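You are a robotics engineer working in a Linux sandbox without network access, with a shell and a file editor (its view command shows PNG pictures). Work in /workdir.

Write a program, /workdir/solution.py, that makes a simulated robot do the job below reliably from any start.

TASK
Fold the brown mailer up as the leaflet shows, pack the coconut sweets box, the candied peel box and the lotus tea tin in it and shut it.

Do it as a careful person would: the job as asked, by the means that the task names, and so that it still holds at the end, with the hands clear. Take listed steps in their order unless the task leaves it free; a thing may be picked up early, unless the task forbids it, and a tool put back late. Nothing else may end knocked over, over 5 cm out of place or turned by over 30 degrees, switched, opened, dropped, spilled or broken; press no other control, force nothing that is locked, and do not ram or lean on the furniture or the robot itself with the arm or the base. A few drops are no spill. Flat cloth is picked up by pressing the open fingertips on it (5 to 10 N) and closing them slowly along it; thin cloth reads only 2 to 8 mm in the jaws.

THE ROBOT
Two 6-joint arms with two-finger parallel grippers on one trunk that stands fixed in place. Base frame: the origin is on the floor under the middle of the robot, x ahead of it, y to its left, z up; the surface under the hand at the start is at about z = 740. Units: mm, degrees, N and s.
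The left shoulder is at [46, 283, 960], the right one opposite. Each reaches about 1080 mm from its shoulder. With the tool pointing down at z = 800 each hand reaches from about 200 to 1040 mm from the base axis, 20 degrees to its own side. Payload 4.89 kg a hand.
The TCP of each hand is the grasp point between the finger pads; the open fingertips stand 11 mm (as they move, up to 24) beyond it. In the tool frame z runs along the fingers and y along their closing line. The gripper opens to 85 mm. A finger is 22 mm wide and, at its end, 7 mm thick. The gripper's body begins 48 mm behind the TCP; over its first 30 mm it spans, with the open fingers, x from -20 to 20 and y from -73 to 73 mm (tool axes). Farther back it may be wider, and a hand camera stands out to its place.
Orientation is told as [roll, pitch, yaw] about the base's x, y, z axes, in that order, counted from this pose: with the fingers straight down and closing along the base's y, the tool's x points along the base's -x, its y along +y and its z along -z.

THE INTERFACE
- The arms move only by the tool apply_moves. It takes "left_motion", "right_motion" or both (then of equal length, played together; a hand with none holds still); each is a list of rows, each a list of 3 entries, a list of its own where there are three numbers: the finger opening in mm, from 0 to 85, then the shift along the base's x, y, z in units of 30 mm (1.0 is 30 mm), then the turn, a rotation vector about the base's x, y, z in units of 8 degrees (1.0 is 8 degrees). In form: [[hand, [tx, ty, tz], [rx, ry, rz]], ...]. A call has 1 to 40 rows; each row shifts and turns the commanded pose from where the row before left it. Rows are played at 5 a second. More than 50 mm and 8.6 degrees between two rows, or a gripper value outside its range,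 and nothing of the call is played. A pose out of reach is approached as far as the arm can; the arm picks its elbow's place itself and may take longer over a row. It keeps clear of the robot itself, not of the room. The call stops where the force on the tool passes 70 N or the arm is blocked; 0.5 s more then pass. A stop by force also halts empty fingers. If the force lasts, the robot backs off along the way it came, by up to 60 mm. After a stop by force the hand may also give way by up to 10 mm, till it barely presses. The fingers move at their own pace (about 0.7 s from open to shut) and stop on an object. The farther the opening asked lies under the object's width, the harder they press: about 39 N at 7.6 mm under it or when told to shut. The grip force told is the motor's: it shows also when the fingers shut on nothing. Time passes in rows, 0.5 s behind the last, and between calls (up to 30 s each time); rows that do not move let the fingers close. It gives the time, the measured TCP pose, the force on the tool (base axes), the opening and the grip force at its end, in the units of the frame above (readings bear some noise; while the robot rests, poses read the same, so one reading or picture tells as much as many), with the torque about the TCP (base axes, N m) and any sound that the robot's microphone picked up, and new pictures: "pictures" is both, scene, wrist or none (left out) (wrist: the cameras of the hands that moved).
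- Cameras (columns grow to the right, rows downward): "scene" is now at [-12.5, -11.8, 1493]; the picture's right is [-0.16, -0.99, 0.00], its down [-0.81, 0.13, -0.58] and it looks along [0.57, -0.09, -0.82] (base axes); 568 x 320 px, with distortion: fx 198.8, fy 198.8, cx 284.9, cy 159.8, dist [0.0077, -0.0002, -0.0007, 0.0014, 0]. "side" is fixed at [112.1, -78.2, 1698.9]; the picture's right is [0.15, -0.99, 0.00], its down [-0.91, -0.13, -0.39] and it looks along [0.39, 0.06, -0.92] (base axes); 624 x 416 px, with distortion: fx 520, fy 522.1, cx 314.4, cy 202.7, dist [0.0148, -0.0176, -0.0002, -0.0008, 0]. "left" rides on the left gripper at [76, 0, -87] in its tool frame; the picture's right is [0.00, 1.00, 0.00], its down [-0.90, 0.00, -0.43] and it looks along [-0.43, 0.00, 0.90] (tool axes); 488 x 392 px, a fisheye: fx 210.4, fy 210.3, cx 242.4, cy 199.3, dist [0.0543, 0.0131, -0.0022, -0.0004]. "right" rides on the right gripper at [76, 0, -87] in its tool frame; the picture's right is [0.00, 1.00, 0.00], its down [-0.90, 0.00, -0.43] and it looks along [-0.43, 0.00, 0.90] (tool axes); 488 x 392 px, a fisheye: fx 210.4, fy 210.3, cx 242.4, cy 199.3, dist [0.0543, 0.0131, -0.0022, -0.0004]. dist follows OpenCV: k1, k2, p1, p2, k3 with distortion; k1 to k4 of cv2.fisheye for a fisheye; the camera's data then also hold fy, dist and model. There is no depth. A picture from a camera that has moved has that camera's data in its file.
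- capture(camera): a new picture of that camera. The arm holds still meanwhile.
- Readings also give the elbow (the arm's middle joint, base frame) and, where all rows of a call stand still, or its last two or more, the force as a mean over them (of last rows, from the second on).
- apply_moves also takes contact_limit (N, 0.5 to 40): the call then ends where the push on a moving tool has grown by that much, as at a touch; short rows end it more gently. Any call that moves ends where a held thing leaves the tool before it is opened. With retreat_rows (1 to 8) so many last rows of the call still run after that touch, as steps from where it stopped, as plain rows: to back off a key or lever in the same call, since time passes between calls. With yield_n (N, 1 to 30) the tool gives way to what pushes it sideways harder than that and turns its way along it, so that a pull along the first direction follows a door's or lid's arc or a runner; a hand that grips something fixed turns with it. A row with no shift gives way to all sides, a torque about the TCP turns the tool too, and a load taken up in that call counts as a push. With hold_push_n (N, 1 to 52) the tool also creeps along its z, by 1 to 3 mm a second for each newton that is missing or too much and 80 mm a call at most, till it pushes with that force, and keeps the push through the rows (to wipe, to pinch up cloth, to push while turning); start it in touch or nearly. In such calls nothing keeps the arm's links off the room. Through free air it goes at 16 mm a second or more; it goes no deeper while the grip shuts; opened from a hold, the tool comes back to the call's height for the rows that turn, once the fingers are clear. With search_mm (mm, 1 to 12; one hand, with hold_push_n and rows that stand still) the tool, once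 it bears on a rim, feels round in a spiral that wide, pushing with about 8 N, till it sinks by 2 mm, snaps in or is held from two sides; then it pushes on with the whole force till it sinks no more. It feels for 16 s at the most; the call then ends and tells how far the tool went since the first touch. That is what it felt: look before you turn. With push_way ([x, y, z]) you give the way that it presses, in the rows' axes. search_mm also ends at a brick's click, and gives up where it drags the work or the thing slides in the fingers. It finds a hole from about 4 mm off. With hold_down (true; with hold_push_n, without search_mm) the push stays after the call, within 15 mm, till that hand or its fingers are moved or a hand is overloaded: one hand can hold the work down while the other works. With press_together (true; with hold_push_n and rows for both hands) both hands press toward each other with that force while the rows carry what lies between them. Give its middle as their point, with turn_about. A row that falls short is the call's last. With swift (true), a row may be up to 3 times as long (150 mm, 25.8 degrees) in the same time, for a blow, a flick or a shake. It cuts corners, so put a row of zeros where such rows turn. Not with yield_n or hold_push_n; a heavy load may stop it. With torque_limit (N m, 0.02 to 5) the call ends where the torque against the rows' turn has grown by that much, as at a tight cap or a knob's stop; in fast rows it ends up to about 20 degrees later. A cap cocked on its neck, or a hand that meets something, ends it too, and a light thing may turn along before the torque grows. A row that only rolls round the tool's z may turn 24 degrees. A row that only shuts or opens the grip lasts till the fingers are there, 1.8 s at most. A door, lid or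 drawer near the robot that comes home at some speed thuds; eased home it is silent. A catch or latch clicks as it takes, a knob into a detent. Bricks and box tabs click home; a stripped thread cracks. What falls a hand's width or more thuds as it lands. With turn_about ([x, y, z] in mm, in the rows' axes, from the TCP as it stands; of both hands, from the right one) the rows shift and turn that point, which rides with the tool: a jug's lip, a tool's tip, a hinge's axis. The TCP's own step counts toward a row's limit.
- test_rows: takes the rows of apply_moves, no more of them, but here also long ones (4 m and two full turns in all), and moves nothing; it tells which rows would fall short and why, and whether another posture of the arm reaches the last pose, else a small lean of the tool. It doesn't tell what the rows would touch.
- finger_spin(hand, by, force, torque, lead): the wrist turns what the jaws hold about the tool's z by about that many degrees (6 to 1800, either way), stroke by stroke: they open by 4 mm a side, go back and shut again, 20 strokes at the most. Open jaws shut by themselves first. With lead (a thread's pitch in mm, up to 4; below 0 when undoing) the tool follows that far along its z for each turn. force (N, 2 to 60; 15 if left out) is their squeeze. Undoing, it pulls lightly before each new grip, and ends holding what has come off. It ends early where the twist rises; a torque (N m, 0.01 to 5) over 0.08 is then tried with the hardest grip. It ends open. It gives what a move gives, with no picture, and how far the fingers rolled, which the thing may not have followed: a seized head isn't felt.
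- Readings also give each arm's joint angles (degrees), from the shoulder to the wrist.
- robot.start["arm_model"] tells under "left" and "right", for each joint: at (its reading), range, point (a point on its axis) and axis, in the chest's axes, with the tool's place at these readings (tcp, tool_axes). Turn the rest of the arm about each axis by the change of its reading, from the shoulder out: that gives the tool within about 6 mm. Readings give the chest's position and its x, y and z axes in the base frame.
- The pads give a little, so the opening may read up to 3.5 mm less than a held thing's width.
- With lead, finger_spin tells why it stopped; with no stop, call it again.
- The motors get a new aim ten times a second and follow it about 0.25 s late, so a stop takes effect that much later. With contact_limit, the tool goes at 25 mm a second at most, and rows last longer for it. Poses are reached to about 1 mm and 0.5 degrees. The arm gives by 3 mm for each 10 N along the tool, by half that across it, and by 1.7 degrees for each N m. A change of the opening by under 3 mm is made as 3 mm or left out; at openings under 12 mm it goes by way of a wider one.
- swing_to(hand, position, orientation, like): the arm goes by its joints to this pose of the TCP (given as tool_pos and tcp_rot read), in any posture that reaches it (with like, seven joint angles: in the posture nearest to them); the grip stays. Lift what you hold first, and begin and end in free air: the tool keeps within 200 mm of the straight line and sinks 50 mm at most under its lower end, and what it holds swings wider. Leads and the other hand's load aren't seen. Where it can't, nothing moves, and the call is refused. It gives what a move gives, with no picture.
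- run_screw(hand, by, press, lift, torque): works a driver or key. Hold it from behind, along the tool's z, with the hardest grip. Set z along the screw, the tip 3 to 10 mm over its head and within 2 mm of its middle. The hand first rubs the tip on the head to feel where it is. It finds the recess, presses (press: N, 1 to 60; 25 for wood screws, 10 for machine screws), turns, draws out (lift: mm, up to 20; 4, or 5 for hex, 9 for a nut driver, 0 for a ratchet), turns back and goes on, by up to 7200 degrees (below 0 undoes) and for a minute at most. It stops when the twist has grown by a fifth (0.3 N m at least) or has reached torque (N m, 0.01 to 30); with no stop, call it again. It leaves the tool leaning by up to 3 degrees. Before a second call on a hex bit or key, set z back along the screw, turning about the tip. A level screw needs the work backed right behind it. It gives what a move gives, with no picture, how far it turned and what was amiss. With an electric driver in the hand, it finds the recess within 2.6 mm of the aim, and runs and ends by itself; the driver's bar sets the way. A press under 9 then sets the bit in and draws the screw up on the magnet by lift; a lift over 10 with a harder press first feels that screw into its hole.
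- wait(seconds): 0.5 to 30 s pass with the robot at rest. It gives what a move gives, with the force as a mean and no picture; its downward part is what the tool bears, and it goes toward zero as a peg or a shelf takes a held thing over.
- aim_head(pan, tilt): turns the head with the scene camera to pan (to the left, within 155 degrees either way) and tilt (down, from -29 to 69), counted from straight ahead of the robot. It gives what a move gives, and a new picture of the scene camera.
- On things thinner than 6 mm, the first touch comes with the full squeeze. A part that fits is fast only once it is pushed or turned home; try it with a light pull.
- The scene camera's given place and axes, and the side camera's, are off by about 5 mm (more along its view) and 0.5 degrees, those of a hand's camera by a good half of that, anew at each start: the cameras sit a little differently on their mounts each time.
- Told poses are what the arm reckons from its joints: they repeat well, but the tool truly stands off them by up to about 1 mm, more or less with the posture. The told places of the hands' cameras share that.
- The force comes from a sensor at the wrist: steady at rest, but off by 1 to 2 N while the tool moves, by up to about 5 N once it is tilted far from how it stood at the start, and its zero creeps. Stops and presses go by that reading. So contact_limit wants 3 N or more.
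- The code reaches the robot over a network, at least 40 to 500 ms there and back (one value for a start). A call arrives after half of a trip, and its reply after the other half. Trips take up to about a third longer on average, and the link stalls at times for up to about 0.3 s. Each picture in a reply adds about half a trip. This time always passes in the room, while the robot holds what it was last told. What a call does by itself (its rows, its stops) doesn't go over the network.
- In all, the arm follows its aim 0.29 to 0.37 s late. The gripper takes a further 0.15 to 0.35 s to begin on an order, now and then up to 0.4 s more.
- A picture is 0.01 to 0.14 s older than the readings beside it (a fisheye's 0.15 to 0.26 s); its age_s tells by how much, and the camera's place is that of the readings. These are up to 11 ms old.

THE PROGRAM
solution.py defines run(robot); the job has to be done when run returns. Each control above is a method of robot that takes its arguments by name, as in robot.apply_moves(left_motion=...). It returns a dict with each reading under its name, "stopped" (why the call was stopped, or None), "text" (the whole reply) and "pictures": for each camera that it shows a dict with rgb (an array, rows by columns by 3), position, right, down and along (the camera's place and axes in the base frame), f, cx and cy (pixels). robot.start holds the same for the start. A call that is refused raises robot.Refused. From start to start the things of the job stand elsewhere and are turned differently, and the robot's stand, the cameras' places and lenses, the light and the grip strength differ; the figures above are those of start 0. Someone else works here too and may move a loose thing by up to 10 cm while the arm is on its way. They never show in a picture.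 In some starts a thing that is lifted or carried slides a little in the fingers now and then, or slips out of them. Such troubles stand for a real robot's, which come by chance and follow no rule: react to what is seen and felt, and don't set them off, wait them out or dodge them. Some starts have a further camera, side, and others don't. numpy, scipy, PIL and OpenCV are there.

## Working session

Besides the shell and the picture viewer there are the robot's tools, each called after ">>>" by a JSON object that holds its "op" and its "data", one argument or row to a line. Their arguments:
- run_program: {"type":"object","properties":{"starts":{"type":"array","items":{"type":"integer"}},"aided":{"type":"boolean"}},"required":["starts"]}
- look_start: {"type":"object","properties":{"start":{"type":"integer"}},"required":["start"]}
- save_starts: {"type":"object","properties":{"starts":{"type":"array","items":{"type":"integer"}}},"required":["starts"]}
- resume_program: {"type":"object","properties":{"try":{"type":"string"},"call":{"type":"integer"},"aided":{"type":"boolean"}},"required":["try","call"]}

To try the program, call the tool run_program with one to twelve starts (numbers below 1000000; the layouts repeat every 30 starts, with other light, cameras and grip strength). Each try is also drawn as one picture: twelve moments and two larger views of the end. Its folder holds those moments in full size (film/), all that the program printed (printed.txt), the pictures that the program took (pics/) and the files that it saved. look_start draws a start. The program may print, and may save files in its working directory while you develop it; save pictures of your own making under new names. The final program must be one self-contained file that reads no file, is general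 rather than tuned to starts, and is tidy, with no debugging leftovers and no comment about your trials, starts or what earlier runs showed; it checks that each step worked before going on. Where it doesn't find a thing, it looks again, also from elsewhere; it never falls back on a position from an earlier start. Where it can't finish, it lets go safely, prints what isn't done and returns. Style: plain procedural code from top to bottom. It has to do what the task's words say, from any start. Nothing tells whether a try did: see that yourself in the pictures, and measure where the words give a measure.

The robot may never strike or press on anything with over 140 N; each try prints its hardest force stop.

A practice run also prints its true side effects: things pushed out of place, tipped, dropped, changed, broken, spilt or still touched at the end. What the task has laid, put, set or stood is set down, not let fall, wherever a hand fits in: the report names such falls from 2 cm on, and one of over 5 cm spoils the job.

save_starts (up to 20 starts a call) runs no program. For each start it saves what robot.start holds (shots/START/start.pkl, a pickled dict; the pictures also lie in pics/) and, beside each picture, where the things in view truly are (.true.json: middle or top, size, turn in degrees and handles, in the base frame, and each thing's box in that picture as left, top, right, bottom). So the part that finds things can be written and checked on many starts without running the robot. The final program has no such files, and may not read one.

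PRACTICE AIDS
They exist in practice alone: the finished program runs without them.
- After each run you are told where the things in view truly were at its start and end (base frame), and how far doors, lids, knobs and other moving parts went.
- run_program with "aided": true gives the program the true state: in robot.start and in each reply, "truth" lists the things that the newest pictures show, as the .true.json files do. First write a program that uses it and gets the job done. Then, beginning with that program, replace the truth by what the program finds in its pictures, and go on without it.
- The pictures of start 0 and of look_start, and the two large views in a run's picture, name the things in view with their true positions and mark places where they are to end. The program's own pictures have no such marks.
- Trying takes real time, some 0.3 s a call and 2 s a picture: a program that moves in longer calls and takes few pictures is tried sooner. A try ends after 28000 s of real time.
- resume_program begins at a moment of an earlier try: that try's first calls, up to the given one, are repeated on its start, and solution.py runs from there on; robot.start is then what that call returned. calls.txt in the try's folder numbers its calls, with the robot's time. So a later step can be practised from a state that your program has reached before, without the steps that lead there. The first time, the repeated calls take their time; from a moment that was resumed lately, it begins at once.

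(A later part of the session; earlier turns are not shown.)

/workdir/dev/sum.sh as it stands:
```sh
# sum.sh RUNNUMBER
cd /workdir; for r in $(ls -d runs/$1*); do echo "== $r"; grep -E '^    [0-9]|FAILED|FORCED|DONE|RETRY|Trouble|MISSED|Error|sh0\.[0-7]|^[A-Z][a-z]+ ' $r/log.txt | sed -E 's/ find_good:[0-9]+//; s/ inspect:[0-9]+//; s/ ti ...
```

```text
truly, parts that move: brown mailer left back ear turns from 90 (shut) to 0 (open) degrees: 0 at the start, -24.7 to 142.1 on the way, 89.4 at the end; brown mailer left lid wing turns from 90 (shut) to 0 (open) degrees: 0 at the start, -1.3 to 160.9 on the way, 95 at the end; brown mailer left inner wall turns from 90 (shut) to 0 (open) degrees: -0 at the start, -0 to 101.3 on the way, 90.4 at the end; brown mailer left wall top turns from 90 (shut) to 0 (open) degrees: -0 at the start, -0.6 to 93.1 on the way, 88.9 at the end; brown mailer left outer wall turns from 90 (shut) to 0 (open) degrees: -0 at the start, -1.3 to 90.5 on the way, 89.5 at the end; brown mailer tuck flap turns from 90 (shut) to 0 (open) degrees: -0 at the start, -0 to 116.7 on the way, 88.1 at the end; brown mailer right inner wall turns from 90 (shut) to 0 (open) degrees: 0 at the start, 0 to 98.4 on the way, 86 at the end; brown mailer lid turns from 90 (shut) to 0 (open) degrees: -0 at the start, -17.5 to 91.4 on the way, 91.4 at the end

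start 83: the program ran to its end; ended at 858 s after 391 calls; force stops 0; side effects: none; picture: runs/066_start83/film.png
truly, at the start (base frame, mm): brown mailer middle [488.0, -7.0, 741.0], turned -76.0 degrees; coconut sweets box middle [436.0, 235.0, 751.0], turned -6.0 degrees; brown mailer inside top [492.0, -6.0, 743.0], turned -76.0 degrees; candied peel box middle [487.0, -282.0, 750.0], turned -120.0 degrees; lotus tea tin middle [687.0, -229.0, 752.0], turned 28.0 degrees; filter housing middle [546.0, -378.0, 807.0], turned -90.0 degrees; filter housing middle [651.0, -378.0, 807.0], turned -90.0 degrees; filter housing middle [441.0, -378.0, 807.0], turned -90.0 degrees; brown mailer right inner wall middle [533.0, -180.0, 741.0], turned to 0.0 degrees (shut 90.0, open 0.0); brown mailer right wall top middle [525.0, -152.0, 741.0], turned to -0.0 degrees (shut 90.0, open 0.0); brown mailer left back ear middle [533.0, 119.0, 741.0], turned to 0.0 degrees (shut 90.0, open 0.0); brown mailer left lid wing middle [609.0, 128.0, 741.0], turned to 0.0 degrees (shut 90.0, open 0.0); brown mailer right outer wall middle [518.0, -123.0, 741.0], turned to -0.0 degrees (shut 90.0, open 0.0); brown mailer left outer wall middle [459.0, 109.0, 741.0], turned to -0.0 degrees (shut 90.0, open 0.0); brown mailer left wall top middle [451.0, 138.0, 741.0], turned to -0.0 degrees (shut 90.0, open 0.0); brown mailer right back ear middle [588.0, -96.0, 741.0], turned to 0.0 degrees (shut 90.0, open 0.0)
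truly, at the end (base frame, mm): brown mailer middle [477.0, -29.0, 741.0], turned -91.0 degrees; coconut sweets box middle [592.0, 230.0, 751.0], turned 0.0 degrees; brown mailer inside top [481.0, -29.0, 743.0], turned -91.0 degrees; candied peel box middle [592.0, -245.0, 750.0], turned -180.0 degrees; lotus tea tin middle [687.0, -229.0, 752.0], turned 28.0 degrees; brown mailer tuck flap middle [554.0, -30.0, 910.0], turned to 0.7 degrees (shut 90.0, open 0.0); brown mailer right lid wing middle [542.0, -131.0, 841.0], turned to 0.0 degrees (shut 90.0, open 0.0); brown mailer lid middle [543.0, -30.0, 841.0], turned to 0.9 degrees (shut 90.0, open 0.0); brown mailer right front ear middle [445.0, -121.0, 769.0], turned to 84.6 degrees (shut 90.0, open 0.0); brown mailer front wall middle [425.0, -29.0, 768.0], turned to 82.8 degrees (shut 90.0, open 0.0); brown mailer right back ear middle [509.0, -123.0, 770.0], turned to 79.9 degrees (shut 90.0, open 0.0); brown mailer right outer wall middle [476.0, -149.0, 742.0], turned to 0.4 degrees (shut 90.0, open 0.0); brown mailer back wall middle [531.0, -30.0, 768.0], turned to 79.8 degrees (shut 90.0, open 0.0); brown mailer right wall top middle [476.0, -179.0, 742.0], turned to 0.6 degrees (shut 90.0, open 0.0); brown mailer left lid wing middle [545.0, 71.0, 841.0], turned to -2.2 degrees (shut 90.0, open 0.0); brown mailer left inner wall middle [478.0, 74.0, 799.0], turned to 68.8 degrees (shut 90.0, open 0.0)
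truly, parts that move: brown mailer right inner wall turns from 90 (shut) to 0 (open) degrees: 0 at the start, 0 to 0.2 on the way, 0.1 at the end; brown mailer right wall top turns from 90 (shut) to 0 (open) degrees: -0 at the start, -0 to 1 on the way, 0.6 at the end; brown mailer left back ear turns from 90 (shut) to 0 (open) degrees: 0 at the start, -16.4 to 137 on the way, 78.5 at the end; brown mailer left lid wing turns from 90 (shut) to 0 (open) degrees: 0 at the start, -2.5 to 0 on the way, -2.2 at the end; brown mailer right outer wall turns from 90 (shut) to 0 (open) degrees: -0 at the start, -0 to 8.6 on the way, 0.4 at the end; brown mailer left outer wall turns from 90 (shut) to 0 (open) degrees: -0 at the start, -1.8 to 90.5 on the way, 51.4 at the end; brown mailer left wall top turns from 90 (shut) to 0 (open) degrees: -0 at the start, -0.6 to 79.7 on the way, 38.7 at the end; brown mailer right back ear turns from 90 (shut) to 0 (open) degrees: 0 at the start, -16.4 to 139 on the way, 79.9 at the end

start 84: the program ran to its end; ended at 1064 s after 607 calls; force stops 0; side effects: none; picture: runs/066_start84/film.png
truly, at the start (base frame, mm): brown mailer middle [497.0, -14.0, 741.0], turned -96.0 degrees; coconut sweets box middle [672.0, 166.0, 751.0], turned -99.0 degrees; brown mailer inside top [501.0, -15.0, 743.0], turned -96.0 degrees; candied peel box middle [594.0, -336.0, 750.0], turned -134.0 degrees; lotus tea tin middle [579.0, -243.0, 752.0], turned -123.0 degrees; filter housing middle [441.0, -428.0, 807.0], turned -90.0 degrees; filter housing middle [546.0, -428.0, 807.0], turned -90.0 degrees; brown mailer left inner wall middle [516.0, 164.0, 741.0], turned to -0.0 degrees (shut 90.0, open 0.0); brown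 mailer left wall top middle [513.0, 135.0, 741.0], turned to -0.0 degrees (shut 90.0, open 0.0); brown mailer left back ear middle [582.0, 88.0, 741.0], turned to 0.0 degrees (shut 90.0, open 0.0); filter housing middle [651.0, -428.0, 807.0], turned -90.0 degrees; brown mailer left outer wall middle [510.0, 105.0, 741.0], turned to -0.0 degrees (shut 90.0, open 0.0); brown mailer left lid wing middle [657.0, 70.0, 741.0], turned to 0.0 degrees (shut 90.0, open 0.0); bamboo tray middle [613.0, 416.0, 750.0], turned -90.0 degrees; drip plate middle [443.0, 351.0, 747.0], turned -90.0 degrees; brown mailer left front ear middle [435.0, 104.0, 741.0], turned to -0.0 degrees (shut 90.0, open 0.0)
truly, at the end (base frame, mm): brown mailer middle [514.0, -44.0, 741.0], turned -90.0 degrees; coconut sweets box middle [502.0, -88.0, 754.0], turned -126.0 degrees; brown mailer inside top [518.0, -44.0, 743.0], turned -90.0 degrees; candied peel box middle [596.0, -342.0, 750.0], turned -138.0 degrees; lotus tea tin middle [539.0, -106.0, 755.0], turned -136.0 degrees; brown mailer left lid wing middle [563.0, 57.0, 842.0], turned to -0.3 degrees (shut 90.0, open 0.0); brown mailer tuck flap middle [562.0, -44.0, 912.0], turned to 0.9 degrees (shut 90.0, open 0.0); brown mailer right lid wing middle [563.0, -145.0, 842.0], turned to 0.0 degrees (shut 90.0, open 0.0); filter housing middle [651.0, -428.0, 807.0], turned -90.0 degrees; brown mailer lid middle [563.0, -44.0, 842.0], turned to 0.2 degrees (shut 90.0, open 0.0); filter housing middle [546.0, -428.0, 807.0], turned -90.0 degrees; brown mailer left wall top middle [514.0, 46.0, 795.0], turned to 88.8 degrees (shut 90.0, open 0.0); brown mailer right wall top middle [514.0, -134.0, 794.0], turned to 92.8 degrees (shut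 90.0, open 0.0); brown mailer left back ear middle [542.0, 46.0, 767.0], turned to 89.4 degrees (shut 90.0, open 0.0); brown mailer right back ear middle [542.0, -134.0, 767.0], turned to 89.4 degrees (shut 90.0, open 0.0); brown mailer left outer wall middle [514.0, 50.0, 768.0], turned to 89.5 degrees (shut 90.0, open 0.0)
truly, parts that move: brown mailer left inner wall turns from 90 (shut) to 0 (open) degrees: -0 at the start, -0 to 109.2 on the way, 90.4 at the end; brown mailer left wall top turns from 90 (shut) to 0 (open) degrees: -0 at the start, -0.5 to 93.8 on the way, 88.8 at the end; brown mailer left back ear turns from 90 (shut) to 0 (open) degrees: 0 at the start, -27.8 to 139.9 on the way, 89.4 at the end; brown mailer left outer wall turns from 90 (shut) to 0 (open) degrees: -0 at the start, -1.8 to 90.4 on the way, 89.5 at the end; brown mailer left lid wing turns from 90 (shut) to 0 (open) degrees: 0 at the start, -0.3 to 0 on the way, -0.3 at the end; brown mailer left front ear turns from 90 (shut) to 0 (open) degrees: -0 at the start, -7 to 140.9 on the way, 89.4 at the end; brown mailer right lid wing turns from 90 (shut) to 0 (open) degrees: 0 at the start, 0 to 0 on the way, 0 at the end; brown mailer right back ear turns from 90 (shut) to 0 (open) degrees: 0 at the start, -27.8 to 137.1 on the way, 89.4 at the end

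start 85: the program ran to its end; ended at 810 s after 384 calls; force stops 0; side effects: none; picture: runs/066_start85/film.png
truly, at the start (base frame, mm): brown mailer middle [570.0, 54.0, 741.0], turned -100.0 degrees; coconut sweets box middle [618.0, 325.0, 751.0], turned 143.0 degrees; brown mailer inside top [574.0, 53.0, 743.0], turned -100.0 degrees; candied peel box middle [532.0, -205.0, 750.0], turned -4.0 degrees; lotus tea tin middle [708.0, -189.0, 752.0], turned -164.0 degrees; brown mailer left inner wall middle [600.0, 230.0, 741.0], turned to -0.0 degrees (shut 90.0, open 0.0); brown mailer left wall top middle [595.0, 202.0, 741.0], turned to -0.0 degrees (shut 90.0, open 0.0); brown mailer left outer wall middle [590.0, 172.0, 741.0], turned to -0.0 degrees (shut 90.0, open 0.0); brown mailer left back ear middle [662.0, 151.0, 741.0], turned to 0.0 degrees (shut 90.0, open 0.0); filter housing middle [646.0, -328.0, 807.0], turned -90.0 degrees; filter housing middle [541.0, -328.0, 807.0], turned -90.0 degrees; brown mailer left lid wing middle [735.0, 128.0, 741.0], turned to 0.0 degrees (shut 90.0, open 0.0); brown mailer left front ear middle [516.0, 176.0, 741.0], turned to -0.0 degrees (shut 90.0, open 0.0); filter housing middle [751.0, -328.0, 807.0], turned -90.0 degrees; brown mailer back wall middle [645.0, 41.0, 741.0], turned to -0.0 degrees (shut 90.0, open 0.0); brown mailer lid middle [717.0, 29.0, 741.0], turned to -0.0 degrees (shut 90.0, open 0.0)
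truly, at the end (base frame, mm): brown mailer middle [577.0, 56.0, 741.0], turned -84.0 degrees; coconut sweets box middle [578.0, 109.0, 754.0], turned -178.0 degrees; brown mailer inside top [581.0, 57.0, 743.0], turned -84.0 degrees; candied peel box middle [580.0, 51.0, 753.0], turned 5.0 degrees; lotus tea tin middle [599.0, 4.0, 755.0], turned -160.0 degrees; brown mailer left wall top middle [568.0, 146.0, 794.0], turned to 92.6 degrees (shut 90.0, open 0.0); brown mailer right wall top middle [586.0, -34.0, 795.0], turned to 88.7 degrees (shut 90.0, open 0.0); brown mailer left lid wing middle [570.0, 136.0, 773.0], turned to 95.4 degrees (shut 90.0, open 0.0); brown mailer left outer wall middle [568.0, 149.0, 768.0], turned to 89.5 degrees (shut 90.0, open 0.0); brown mailer right lid wing middle [586.0, -24.0, 773.0], turned to 94.1 degrees (shut 90.0, open 0.0); brown mailer right outer wall middle [586.0, -37.0, 768.0], turned to 89.5 degrees (shut 90.0, open 0.0); brown mailer left inner wall middle [569.0, 142.0, 769.0], turned to 86.6 degrees (shut 90.0, open 0.0); brown mailer right inner wall middle [586.0, -30.0, 769.0], turned to 90.5 degrees (shut 90.0, open 0.0); brown mailer left back ear middle [595.0, 149.0, 766.0], turned to 89.4 degrees (shut 90.0, open 0.0); brown mailer left front ear middle [540.0, 143.0, 767.0], turned to 89.4 degrees (shut 90.0, open 0.0); brown mailer right back ear middle [613.0, -31.0, 766.0], turned to 89.4 degrees (shut 90.0, open 0.0)
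truly, parts that move: brown mailer left inner wall turns from 90 (shut) to 0 (open) degrees: -0 at the start, -0 to 109.7 on the way, 86.6 at the end; brown mailer left wall top turns from 90 (shut) to 0 (open) degrees: -0 at the start, -0.6 to 92.9 on the way, 92.6 at the end; brown mailer left outer wall turns from 90 (shut) to 0 (open) degrees: -0 at the start, -1.3 to 90.5 on the way, 89.5 at the end; brown mailer left back ear turns from 90 (shut) to 0 (open) degrees: 0 at the start, -24 to 141.7 on the way, 89.4 at the end; brown mailer left lid wing turns from 90 (shut) to 0 (open) degrees: 0 at the start, -1.3 to 161.5 on the way, 95.4 at the end; brown mailer left front ear turns from 90 (shut) to 0 (open) degrees: -0 at the start, -7.2 to 145.1 on the way, 89.4 at the end; brown mailer back wall turns from 90 (shut) to 0 (open) degrees: -0 at the start, -0 to 146.6 on the way, 91.4 at the end; brown mailer lid turns from 90 (shut) to 0 (open) degrees: -0 at the start, -17.8 to 91.5 on the way, 91.4 at the end

start 86: the program ran to its end; ended at 821 s after 399 calls; force stops 0; side effects: none; picture: runs/066_start86/film.png
truly, at the start (base frame, mm): brown mailer middle [511.0, -62.0, 741.0], turned -105.0 degrees; coconut sweets box middle [646.0, 203.0, 751.0], turned -109.0 degrees; brown mailer inside top [515.0, -63.0, 743.0], turned -105.0 degrees; candied peel box middle [750.0, -348.0, 750.0], turned 168.0 degrees; lotus tea tin middle [624.0, -323.0, 752.0], turned -127.0 degrees; filter housing middle [596.0, -428.0, 807.0], turned -90.0 degrees; filter housing middle [491.0, -428.0, 807.0], turned -90.0 degrees; filter housing middle [701.0, -428.0, 807.0], turned -90.0 degrees; yellow end piece middle [581.0, -508.0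, 747.0], turned -90.0 degrees; yellow end piece middle [671.0, -508.0, 747.0], turned -90.0 degrees; yellow end piece middle [491.0, -508.0, 747.0], turned -90.0 degrees; red sealing ring middle [554.0, -634.0, 760.0], turned -90.0 degrees; brown mailer right inner wall middle [465.0, -235.0, 741.0], turned to 0.0 degrees (shut 90.0, open 0.0); brown mailer right lid wing middle [630.0, -199.0, 741.0], turned to 0.0 degrees (shut 90.0, open 0.0); brown mailer left inner wall middle [558.0, 111.0, 741.0], turned to -0.0 degrees (shut 90.0, open 0.0); brown mailer left wall top middle [551.0, 83.0, 741.0], turned to -0.0 degrees (shut 90.0, open 0.0)
truly, at the end (base frame, mm): brown mailer middle [529.0, -42.0, 741.0], turned -84.0 degrees; coconut sweets box middle [527.0, 9.0, 754.0], turned 2.0 degrees; brown mailer inside top [533.0, -42.0, 743.0], turned -84.0 degrees; candied peel box middle [532.0, -48.0, 753.0], turned -173.0 degrees; lotus tea tin middle [552.0, -95.0, 755.0], turned -73.0 degrees; brown mailer left wall top middle [519.0, 48.0, 795.0], turned to 90.1 degrees (shut 90.0, open 0.0); brown mailer right wall top middle [538.0, -132.0, 795.0], turned to 88.1 degrees (shut 90.0, open 0.0); brown mailer left lid wing middle [521.0, 38.0, 773.0], turned to 94.3 degrees (shut 90.0, open 0.0); brown mailer left outer wall middle [519.0, 51.0, 768.0], turned to 89.5 degrees (shut 90.0, open 0.0); brown mailer right lid wing middle [538.0, -123.0, 773.0], turned to 92.6 degrees (shut 90.0, open 0.0); brown mailer right outer wall middle [538.0, -135.0, 768.0], turned to 89.5 degrees (shut 90.0, open 0.0); brown mailer left inner wall middle [520.0, 44.0, 769.0], turned to 89.1 degrees (shut 90.0, open 0.0); brown mailer right inner wall middle [537.0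, -128.0, 769.0], turned to 91.1 degrees (shut 90.0, open 0.0); brown mailer left back ear middle [547.0, 50.0, 766.0], turned to 89.4 degrees (shut 90.0, open 0.0); brown mailer left front ear middle [491.0, 45.0, 767.0], turned to 89.4 degrees (shut 90.0, open 0.0); brown mailer right back ear middle [565.0, -129.0, 766.0], turned to 89.4 degrees (shut 90.0, open 0.0)
truly, parts that move: brown mailer right inner wall turns from 90 (shut) to 0 (open) degrees: 0 at the start, 0 to 110.1 on the way, 91.1 at the end; brown mailer right lid wing turns from 90 (shut) to 0 (open) degrees: 0 at the start, 0 to 156.9 on the way, 92.6 at the end; brown mailer left inner wall turns from 90 (shut) to 0 (open) degrees: -0 at the start, -0 to 109.8 on the way, 89.1 at the end; brown mailer left wall top turns from 90 (shut) to 0 (open) degrees: -0 at the start, -0.6 to 92.5 on the way, 90.1 at the end; brown mailer lid turns from 90 (shut) to 0 (open) degrees: -0 at the start, -17.7 to 91.5 on the way, 91.4 at the end; brown mailer tuck flap turns from 90 (shut) to 0 (open) degrees: -0 at the start, -0 to 116.5 on the way, 88.1 at the end; brown mailer back wall turns from 90 (shut) to 0 (open) degrees: -0 at the start, -0 to 145.6 on the way, 91.4 at the end; brown mailer right back ear turns from 90 (shut) to 0 (open) degrees: 0 at the start, -21.3 to 140.6 on the way, 89.4 at the end

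start 87: the program ran to its end; ended at 817 s after 427 calls; force stops 0; side effects: none; picture: runs/066_start87/film.png
truly, at the start (base frame, mm): brown mailer middle [500.0, -18.0, 741.0], turned -84.0 degrees; coconut sweets box middle [670.0, 195.0, 751.0], turned -147.0 degrees; brown mailer inside top [504.0, -17.0, 743.0], turned -84.0 degrees; candied peel box middle [649.0, -286.0, 750.0], turned -164.0 degrees; lotus tea tin middle [698.0, -179.0, 752.0], turned 126.0 degrees; filter housing middle [546.0, -378.0, 807.0], turned -90.0 degrees; filter housing middle [441.0, -378.0, 807.0], turned -90.0 degrees; filter housing middle [651.0, -378.0, 807.0], turned -90.0 degrees; brown mailer right inner wall middle [519.0, -196.0, 741.0], turned to 0.0 degrees (shut 90.0, open 0.0); brown mailer left inner wall middle [481.0, 160.0, 741.0], turned to -0.0 degrees (shut 90.0, open 0.0); brown mailer left wall top middle [484.0, 131.0, 741.0], turned to -0.0 degrees (shut 90.0, open 0.0); brown mailer left back ear middle [562.0, 100.0, 741.0], turned to 0.0 degrees (shut 90.0, open 0.0); brown mailer right wall top middle [516.0, -167.0, 741.0], turned to -0.0 degrees (shut 90.0, open 0.0); brown mailer left outer wall middle [488.0, 102.0, 741.0], turned to -0.0 degrees (shut 90.0, open 0.0); brown mailer right outer wall middle [513.0, -137.0, 741.0], turned to -0.0 degrees (shut 90.0, open 0.0); brown mailer left lid wing middle [639.0, 99.0, 741.0], turned to 0.0 degrees (shut 90.0, open 0.0)
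truly, at the end (base frame, mm): brown mailer middle [510.0, 6.0, 741.0], turned -85.0 degrees; coconut sweets box middle [509.0, 58.0, 754.0], turned -177.0 degrees; brown mailer inside top [514.0, 6.0, 743.0], turned -85.0 degrees; candied peel box middle [514.0, 2.0, 753.0], turned -175.0 degrees; lotus tea tin middle [536.0, -45.0, 755.0], turned -150.0 degrees; brown mailer left wall top middle [502.0, 96.0, 795.0], turned to 88.8 degrees (shut 90.0, open 0.0); brown mailer right wall top middle [519.0, -84.0, 794.0], turned to 92.7 degrees (shut 90.0, open 0.0); brown mailer left lid wing middle [503.0, 86.0, 773.0], turned to 94.1 degrees (shut 90.0, open 0.0); brown mailer left outer wall middle [501.0, 99.0, 768.0], turned to 89.5 degrees (shut 90.0, open 0.0); brown mailer right lid wing middle [519.0, -74.0, 773.0], turned to 95.0 degrees (shut 90.0, open 0.0); brown mailer right outer wall middle [519.0, -87.0, 768.0], turned to 89.5 degrees (shut 90.0, open 0.0); brown mailer left inner wall middle [502.0, 92.0, 769.0], turned to 90.5 degrees (shut 90.0, open 0.0); brown mailer right inner wall middle [519.0, -80.0, 768.0], turned to 86.5 degrees (shut 90.0, open 0.0); brown mailer left back ear middle [529.0, 98.0, 766.0], turned to 89.4 degrees (shut 90.0, open 0.0); brown mailer left front ear middle [474.0, 93.0, 767.0], turned to 89.4 degrees (shut 90.0, open 0.0); brown mailer right back ear middle [546.0, -81.0, 766.0], turned to 89.4 degrees (shut 90.0, open 0.0)
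truly, parts that move: brown mailer right inner wall turns from 90 (shut) to 0 (open) degrees: 0 at the start, 0 to 109.8 on the way, 86.5 at the end; brown mailer left inner wall turns from 90 (shut) to 0 (open) degrees: -0 at the start, -0 to 109.7 on the way, 90.5 at the end; brown mailer left wall top turns from 90 (shut) to 0 (open) degrees: -0 at the start, -0.6 to 94.6 on the way, 88.8 at the end; brown mailer left back ear turns from 90 (shut) to 0 (open) degrees: 0 at the start, -25.6 to 141.8 on the way, 89.4 at the end; brown mailer right wall top turns from 90 (shut) to 0 (open) degrees: -0 at the start, -0 to 99.2 on the way, 92.7 at the end; brown mailer left outer wall turns from 90 (shut) to 0 (open) degrees: -0 at the start, -1.5 to 90.4 on the way, 89.5 at the end; brown mailer right outer wall turns from 90 (shut) to 0 (open) degrees: -0 at the start, -2.5 to 90.4 on the way, 89.5 at the end; brown mailer left lid wing turns from 90 (shut) to 0 (open) degrees: 0 at the start, 0 to 159.6 on the way, 94.1 at the end

start 88: the program ran to its end; ended at 930 s after 456 calls; force stops 0; side effects: none; picture: runs/066_start88/film.png
truly, at the start (base frame, mm): brown mailer middle [419.0, 56.0, 741.0], turned -98.0 degrees; coconut sweets box middle [605.0, 248.0, 751.0], turned 115.0 degrees; brown mailer inside top [423.0, 56.0, 743.0], turned -98.0 degrees; candied peel box middle [600.0, -238.0, 750.0], turned -50.0 degrees; lotus tea tin middle [493.0, -183.0, 752.0], turned -46.0 degrees; filter housing middle [601.0, -328.0, 807.0], turned -90.0 degrees; filter housing middle [496.0, -328.0, 807.0], turned -90.0 degrees; filter housing middle [391.0, -328.0, 807.0], turned -90.0 degrees; yellow end piece middle [571.0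, -408.0, 747.0], turned -90.0 degrees; yellow end piece middle [481.0, -408.0, 747.0], turned -90.0 degrees; brown mailer left inner wall middle [443.0, 233.0, 741.0], turned to -0.0 degrees (shut 90.0, open 0.0); brown mailer right lid wing middle [554.0, -64.0, 741.0], turned to 0.0 degrees (shut 90.0, open 0.0); brown mailer left wall top middle [439.0, 205.0, 741.0], turned to -0.0 degrees (shut 90.0, open 0.0); brown mailer left back ear middle [507.0, 156.0, 741.0], turned to 0.0 degrees (shut 90.0, open 0.0); brown mailer right back ear middle [477.0, -64.0, 741.0], turned to 0.0 degrees (shut 90.0, open 0.0); brown mailer left lid wing middle [581.0, 136.0, 741.0], turned to 0.0 degrees (shut 90.0, open 0.0)
truly, at the end (base frame, mm): brown mailer middle [513.0, 56.0, 741.0], turned -86.0 degrees; coconut sweets box middle [515.0, 108.0, 754.0], turned 175.0 degrees; brown mailer inside top [516.0, 56.0, 743.0], turned -86.0 degrees; candied peel box middle [516.0, 51.0, 753.0], turned 3.0 degrees; lotus tea tin middle [535.0, 4.0, 755.0], turned 14.0 degrees; brown mailer left wall top middle [506.0, 146.0, 794.0], turned to 93.3 degrees (shut 90.0, open 0.0); brown mailer right wall top middle [519.0, -34.0, 794.0], turned to 92.8 degrees (shut 90.0, open 0.0); brown mailer left lid wing middle [507.0, 136.0, 773.0], turned to 94.6 degrees (shut 90.0, open 0.0); brown mailer left outer wall middle [506.0, 149.0, 768.0], turned to 89.5 degrees (shut 90.0, open 0.0); brown mailer right lid wing middle [519.0, -25.0, 773.0], turned to 93.7 degrees (shut 90.0, open 0.0); brown mailer right outer wall middle [519.0, -38.0, 768.0], turned to 89.5 degrees (shut 90.0, open 0.0); brown mailer left inner wall middle [506.0, 142.0, 768.0], turned to 85.9 degrees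 (shut 90.0, open 0.0); brown mailer right inner wall middle [519.0, -30.0, 768.0], turned to 86.4 degrees (shut 90.0, open 0.0); brown mailer left back ear middle [533.0, 148.0, 766.0], turned to 89.4 degrees (shut 90.0, open 0.0); brown mailer right back ear middle [546.0, -32.0, 766.0], turned to 89.4 degrees (shut 90.0, open 0.0); brown mailer left front ear middle [478.0, 144.0, 767.0], turned to 89.4 degrees (shut 90.0, open 0.0)
truly, parts that move: brown mailer left inner wall turns from 90 (shut) to 0 (open) degrees: -0 at the start, -0 to 99.9 on the way, 85.9 at the end; brown mailer right lid wing turns from 90 (shut) to 0 (open) degrees: 0 at the start, 0 to 158.8 on the way, 93.7 at the end; brown mailer left wall top turns from 90 (shut) to 0 (open) degrees: -0 at the start, -0.7 to 95.6 on the way, 93.3 at the end; brown mailer left back ear turns from 90 (shut) to 0 (open) degrees: 0 at the start, -26.9 to 144.5 on the way, 89.4 at the end; brown mailer right back ear turns from 90 (shut) to 0 (open) degrees: 0 at the start, -26.9 to 143.7 on the way, 89.4 at the end; brown mailer left lid wing turns from 90 (shut) to 0 (open) degrees: 0 at the start, 0 to 160.1 on the way, 94.6 at the end; brown mailer tuck flap turns from 90 (shut) to 0 (open) degrees: -0 at the start, -0 to 117.4 on the way, 88 at the end; brown mailer lid turns from 90 (shut) to 0 (open) degrees: -0 at the start, -17.9 to 91.5 on the way, 91.5 at the end

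start 89: the program ran to its end; ended at 863 s after 403 calls; force stops 0; side effects: none; picture: runs/066_start89/film.png
truly, at the start (base frame, mm): brown mailer middle [521.0, -11.0, 741.0], turned -105.0 degrees; coconut sweets box middle [622.0, 247.0, 751.0], turned 154.0 degrees; brown mailer inside top [525.0, -12.0, 743.0], turned -105.0 degrees; candied peel box middle [596.0, -263.0, 750.0], turned 10.0 degrees; lotus tea tin middle [729.0, -226.0, 752.0], turned 29.0 degrees; filter housing middle [596.0, -428.0, 807.0], turned -90.0 degrees; filter housing middle [491.0, -428.0, 807.0], turned -90.0 degrees; filter housing middle [701.0, -428.0, 807.0], turned -90.0 degrees; brown mailer left inner wall middle [566.0, 162.0, 741.0], turned to -0.0 degrees (shut 90.0, open 0.0); brown mailer left wall top middle [559.0, 134.0, 741.0], turned to -0.0 degrees (shut 90.0, open 0.0); brown mailer left outer wall middle [551.0, 105.0, 741.0], turned to -0.0 degrees (shut 90.0, open 0.0); yellow end piece middle [581.0, -508.0, 747.0], turned -90.0 degrees; drip plate middle [493.0, 351.0, 747.0], turned -90.0 degrees; yellow end piece middle [491.0, -508.0, 747.0], turned -90.0 degrees; brown mailer left front ear middle [477.0, 115.0, 741.0], turned to -0.0 degrees (shut 90.0, open 0.0); brown mailer right inner wall middle [476.0, -184.0, 741.0], turned to 0.0 degrees (shut 90.0, open 0.0)
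truly, at the end (base frame, mm): brown mailer middle [527.0, -44.0, 741.0], turned -84.0 degrees; coconut sweets box middle [525.0, 9.0, 754.0], turned -178.0 degrees; brown mailer inside top [531.0, -43.0, 743.0], turned -84.0 degrees; candied peel box middle [531.0, -48.0, 753.0], turned 5.0 degrees; lotus tea tin middle [550.0, -95.0, 755.0], turned 35.0 degrees; brown mailer left wall top middle [518.0, 46.0, 795.0], turned to 89.4 degrees (shut 90.0, open 0.0); brown mailer right wall top middle [536.0, -134.0, 794.0], turned to 92.2 degrees (shut 90.0, open 0.0); brown mailer left lid wing middle [520.0, 37.0, 773.0], turned to 93.6 degrees (shut 90.0, open 0.0); brown mailer left outer wall middle [517.0, 49.0, 768.0], turned to 89.5 degrees (shut 90.0, open 0.0); brown mailer right lid wing middle [536.0, -124.0, 773.0], turned to 94.9 degrees (shut 90.0, open 0.0); brown mailer right outer wall middle [536.0, -137.0, 768.0], turned to 89.5 degrees (shut 90.0, open 0.0); brown mailer left inner wall middle [518.0, 42.0, 769.0], turned to 89.8 degrees (shut 90.0, open 0.0); brown mailer right inner wall middle [536.0, -130.0, 769.0], turned to 87.0 degrees (shut 90.0, open 0.0); brown mailer left back ear middle [545.0, 49.0, 766.0], turned to 89.4 degrees (shut 90.0, open 0.0); brown mailer right back ear middle [563.0, -131.0, 766.0], turned to 89.4 degrees (shut 90.0, open 0.0); brown mailer left front ear middle [490.0, 43.0, 767.0], turned to 89.4 degrees (shut 90.0, open 0.0)
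truly, parts that move: brown mailer left inner wall turns from 90 (shut) to 0 (open) degrees: -0 at the start, -0 to 110 on the way, 89.8 at the end; brown mailer left wall top turns from 90 (shut) to 0 (open) degrees: -0 at the start, -0.6 to 92.2 on the way, 89.4 at the end; brown mailer left outer wall turns from 90 (shut) to 0 (open) degrees: -0 at the start, -2.3 to 90.4 on the way, 89.5 at the end; brown mailer left front ear turns from 90 (shut) to 0 (open) degrees: -0 at the start, -6 to 144.6 on the way, 89.4 at the end; brown mailer right inner wall turns from 90 (shut) to 0 (open) degrees: 0 at the start, 0 to 108.7 on the way, 87 at the end; brown mailer right lid wing turns from 90 (shut) to 0 (open) degrees: 0 at the start, 0 to 160.6 on the way, 94.9 at the end; brown mailer left back ear turns from 90 (shut) to 0 (open) degrees: 0 at the start, -27.4 to 137.8 on the way, 89.4 at the end; brown mailer right back ear turns from 90 (shut) to 0 (open) degrees: 0 at the start, -27.4 to 142.2 on the way, 89.4 at the end
```

```bash
cd /workdir && H=10 sh dev/sum.sh 066
```

```text
== runs/066_start108
DONE LLW=96 RLW=94 box[0,0],-0 LID (91.5, 88.0) t 804.9
== runs/066_start111
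DONE LLW=95 RLW=94 box[0,-1],0 LID (91.4, 88.1) t 813.3
== runs/066_start68
  look 106 hold_at sh0.75 moved(1.8,0.2,-0.3) err(0.5,0.0,-0.3) 
  look 250 carry_out sh0.79 moved(-0.5,-0.2,0.1) err(-0.3,0.0,0.1) 
  look 386 lid_is_shut sh0.78 moved(-1.2,0.2,-0.1) err(0.0,-0.4,0.0) L=90 TF=90
DONE LLW=92 RLW=93 box[0,0],-0 LID (91.4, 88.0) t 700.0
== runs/066_start83
  look 205 side_wall_is_locked sh0.57 moved(0.0,-0.7,0.1) err(0.0,-0.1,-0.3) FW=90/90 BW=90/81/85
RETRY side_wall_is_locked (1,) 208 BW=81 FW=90 LIW=62 RBE=80 box[0,1],0
RETRY side_wall_is_locked (1,) 234 BW=81 FW=90 RBE=80 box[0,4],0
  look 260 side_wall_is_locked sh0.79 moved(-0.2,-1.5,-0.1) err(-0.2,-5.1,-0.1) LOW=45 LWT=50 LIW=35 FW=84/90 BW=80/80
RETRY side_wall_is_locked (1,) 260 BW=80 FW=90 RBE=80 box[0,5],0
  look 287 side_wall_is_locked sh0.59 moved(0.1,13.6,-0.5) err(0.9,11.5,-0.6) LOW=65 LWT=35 LIW=60 FW=84/90 BW=82/80
  look 290 side_wall_is_locked sh0.69 moved(-0.1,0.9,-0.3) err(0.7,-1.2,-0.5) LOW=45 LWT=35 LIW=60/68 FW=89/90 BW=80/80
  look 293 side_wall_is_locked sh0.70 moved(-0.1,1.8,-0.4) err(0.7,-0.3,-0.5) FW=90/90 BW=90/80/86
  look 296 side_wall_is_locked sh0.78 moved(-0.1,-2.2,-0.2) err(0.8,-4.3,-0.3) LOW=45 LWT=50 LIW=35 FW=84/90 BW=79/80
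RETRY side_wall_is_locked (1,) 296 BW=80 FW=90 RBE=80 box[-1,4],0
== runs/066_start84
    0 MOVED 289 pack:1257 brown m [2.0, 26.0, 0.0] tilt 0
    0 MOVED 292 pack:1260 brown m [-5.0, -87.0, 0.0] tilt 0
    0 MOVED 292 pack:1260 coconut [-3.0, -85.0, 0.0] tilt 0
    0 MOVED 292 pack:1260 lotus t [-8.0, -86.0, 0.0] tilt 0
    0 MOVED 297 pack:1265 coconut [-26.0, -100.0, 0.0] tilt 0
While trying to pack the candied peel box: its place in the mailer is not free.
    299 t550 let_go:183 [1,0,0][0,-1,-1]} g60.5,38.2 RIW=84 RWT=95 box[3,-73],-4 STOP row 8 (right hand): the force on the tool changed by as much as 
  lotu 310 is_packed sc0.67 at[1,-35],-5 err(-24.4,30.4,0) z15 MISSED
  coco 310 is_packed sc0.00 at[-50,22],61 err(-35.8,70.3,13) z14 MISSED
  cand 310 is_packed sc0.02 at[10,84],-33 err(-63.1,328.9,-78) z10 MISSED
== runs/066_start85
DONE LLW=95 RLW=94 box[0,0],0 LID (91.4, 88.1) t 809.8
== runs/066_start86
DONE LLW=94 RLW=93 box[1,0],-0 LID (91.4, 88.1) t 820.9
== runs/066_start87
    0 MOVED 237 pick_up:1118<pack:1243 lotus t [-46.0, -30.0, 0.0] tilt 0
While trying to pack the lotus tea tin: the lotus tea tin does not sit right in the jaws.
  lotu 251 is_packed sc0.00 at[-50,-87],-0 err(-50.3,222.2,0) z12 MISSED
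  lotu 255 is_packed sc0.00 at[-50,-14],-0 err(-50.2,295.7,0) z12 MISSED
RETRY is_packed ('lotus tea tin',) 263 box[-1,0],0
DONE LLW=94 RLW=95 box[0,0],-1 LID (91.4, 88.1) t 817.1
== runs/066_start88
    0 MOVED 240 pick_up:1118<pack:1243 lotus t [-10.0, -57.0, 0.0] tilt 0
While trying to pack the lotus tea tin: the lotus tea tin does not sit right in the jaws.
  lotu 254 is_packed sc0.00 at[-50,-87],-0 err(-54.7,214.0,0) z12 MISSED
  lotu 258 is_packed sc0.01 at[-50,6],-0 err(-54.7,307.0,0) z12 MISSED
RETRY is_packed ('lotus tea tin',) 262 box[0,0],0
    313 t628 pick_up:1125<pack:1243 [0,0,-1][0,-1,0]} g24.8,60.0 BW=89 box[0,0],0 STOP row 3 (left hand): the held thing left the tool; the commanded p
While trying to pack the coconut sweets box: it slipped out of the fingers.
  coco 324 is_packed sc0.48 at[14,-49],-78 err(-102.1,-245.7,-80) z11 MISSED
  coco 328 is_packed sc0.51 at[16,-58],78 err(-100.6,-254.7,76) z11 MISSED
RETRY is_packed ('coconut sweets box',) 332 box[0,0],-0
== runs/066_start89
    0 MOVED 35 pick_up:1118<move_aside:1180 candied [-38.0, 36.0, 0.0] tilt 0
    36 t59 pick_up:1119<move_aside:1180 [-1,0,1][1,-1,2]} g85.2,56.4  box[0,0],-1 STOP row 6 (right hand): the force on the tool changed by as much as 
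While trying to clear the work place: the fingers came down on the candied peel box.
RETRY work_place_is_clear () 47  box[0,0],-1
DONE LLW=94 RLW=95 box[1,0],-0 LID (91.4, 88.1) t 862.7
19:58
```

```bash
cd /workdir && grep -A30 'STAGE 2' runs/066_start83/log.txt | cut -c1-170; 
```

```text
STAGE 2 fold up the back wall call 54 t=90.2
  look 65 slide_to_edge sh0.95 moved(15.6,-0.2,5.3) err(0.3,-0.5,0.3) 
  look 74 slide_to_edge sh0.96 moved(5.5,0.1,2.1) err(0.2,-0.2,0.1) 
  look 84 slide_to_edge sh0.96 moved(3.4,-0.3,1.3) err(0.1,-0.6,0.3) 
  look 95 slide_to_edge sh0.96 moved(2.0,-0.2,0.5) err(-0.3,-0.5,-0.5) 
  look 114 back_wall_stands sh0.95 moved(-5.6,1.7,-0.8) err(0.1,-0.9,-0.3) BW=82
STAGE 3 fold up the front wall call 114 t=215.5
  look 127 front_wall_stands sh0.96 moved(2.9,0.9,-1.7) err(-0.1,0.0,-0.0) FW=82
STAGE 4 fold in the right ears call 127 t=255.2
  look 134 hold_at sh0.86 moved(-1.3,-0.7,-0.2) err(0.4,-1.0,-0.2) 
  look 145 ears_are_in sh0.88 moved(0.2,0.6,0.0) err(0.6,-0.5,-0.2) RBE=85 RFE=85/85
STAGE 5 fold in the left ears call 145 t=309.4
  look 150 hold_at sh0.92 moved(-0.0,0.2,0.0) err(0.6,-0.2,-0.1) 
  look 157 hold_at sh0.91 moved(0.1,-0.5,-0.3) err(0.8,0.2,-0.3) 
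  look 168 ears_are_in sh0.94 moved(-0.2,-0.5,-0.1) err(-0.5,-0.3,-0.4) LBE=85 LFE=85/83
STAGE 6 raise the left side wall call 168 t=370.3
  look 179 side_wall_is_raised sh0.91 moved(0.5,0.9,0.0) err(0.0,0.6,-0.3) LOW=50 LWT=40 LIW=8
STAGE 7 lock the left side wall call 179 t=396.2
  look 205 side_wall_is_locked sh0.57 moved(0.0,-0.7,0.1) err(0.0,-0.1,-0.3) LOW=90 LWT=90 LIW=90 FW=90/90 BW=90/81 LBE=90 LFE=90/85
  look 208 side_wall_is_locked sh0.89 moved(0.2,-2.1,0.2) err(0.2,-1.4,-0.2) LOW=45 LWT=50 LIW=60/62 FW=89/90 BW=81/81
RETRY side_wall_is_locked (1,) 208 BW=81 FW=90 LFE=85 LIW=62 RBE=80 RFE=85 box[0,1],0
  look 234 side_wall_is_locked sh0.81 moved(-0.1,-1.2,0.1) err(0.0,-3.6,-0.1) LOW=45 LWT=65 LIW=10 FW=84/90 BW=81/81
RETRY side_wall_is_locked (1,) 234 BW=81 FW=90 LFE=85 RBE=80 RFE=85 box[0,4],0
  look 260 side_wall_is_locked sh0.79 moved(-0.2,-1.5,-0.1) err(-0.2,-5.1,-0.1) LOW=45 LWT=50 LIW=35 FW=84/90 BW=80/80
RETRY side_wall_is_locked (1,) 260 BW=80 FW=90 LFE=86 RBE=80 RFE=85 box[0,5],0
  look 287 side_wall_is_locked sh0.59 moved(0.1,13.6,-0.5) err(0.9,11.5,-0.6) LOW=65 LWT=35 LIW=60 FW=84/90 BW=82/80
  look 290 side_wall_is_locked sh0.69 moved(-0.1,0.9,-0.3) err(0.7,-1.2,-0.5) LOW=45 LWT=35 LIW=60/68 FW=89/90 BW=80/80
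  look 293 side_wall_is_locked sh0.70 moved(-0.1,1.8,-0.4) err(0.7,-0.3,-0.5) LOW=90 LWT=90 LIW=90 FW=90/90 BW=90/80 LBE=90 LFE=90/86
  look 296 side_wall_is_locked sh0.78 moved(-0.1,-2.2,-0.2) err(0.8,-4.3,-0.3) LOW=45 LWT=50 LIW=35 FW=84/90 BW=79/80
RETRY side_wall_is_locked (1,) 296 BW=80 FW=90 LFE=86 RBE=80 RFE=85 box[-1,4],0
  look 323 side_wall_is_locked sh0.60 moved(0.3,12.4,-0.9) err(0.2,11.1,-0.2) LOW=65 LWT=35 LIW=35 FW=84/89 BW=82/80
```

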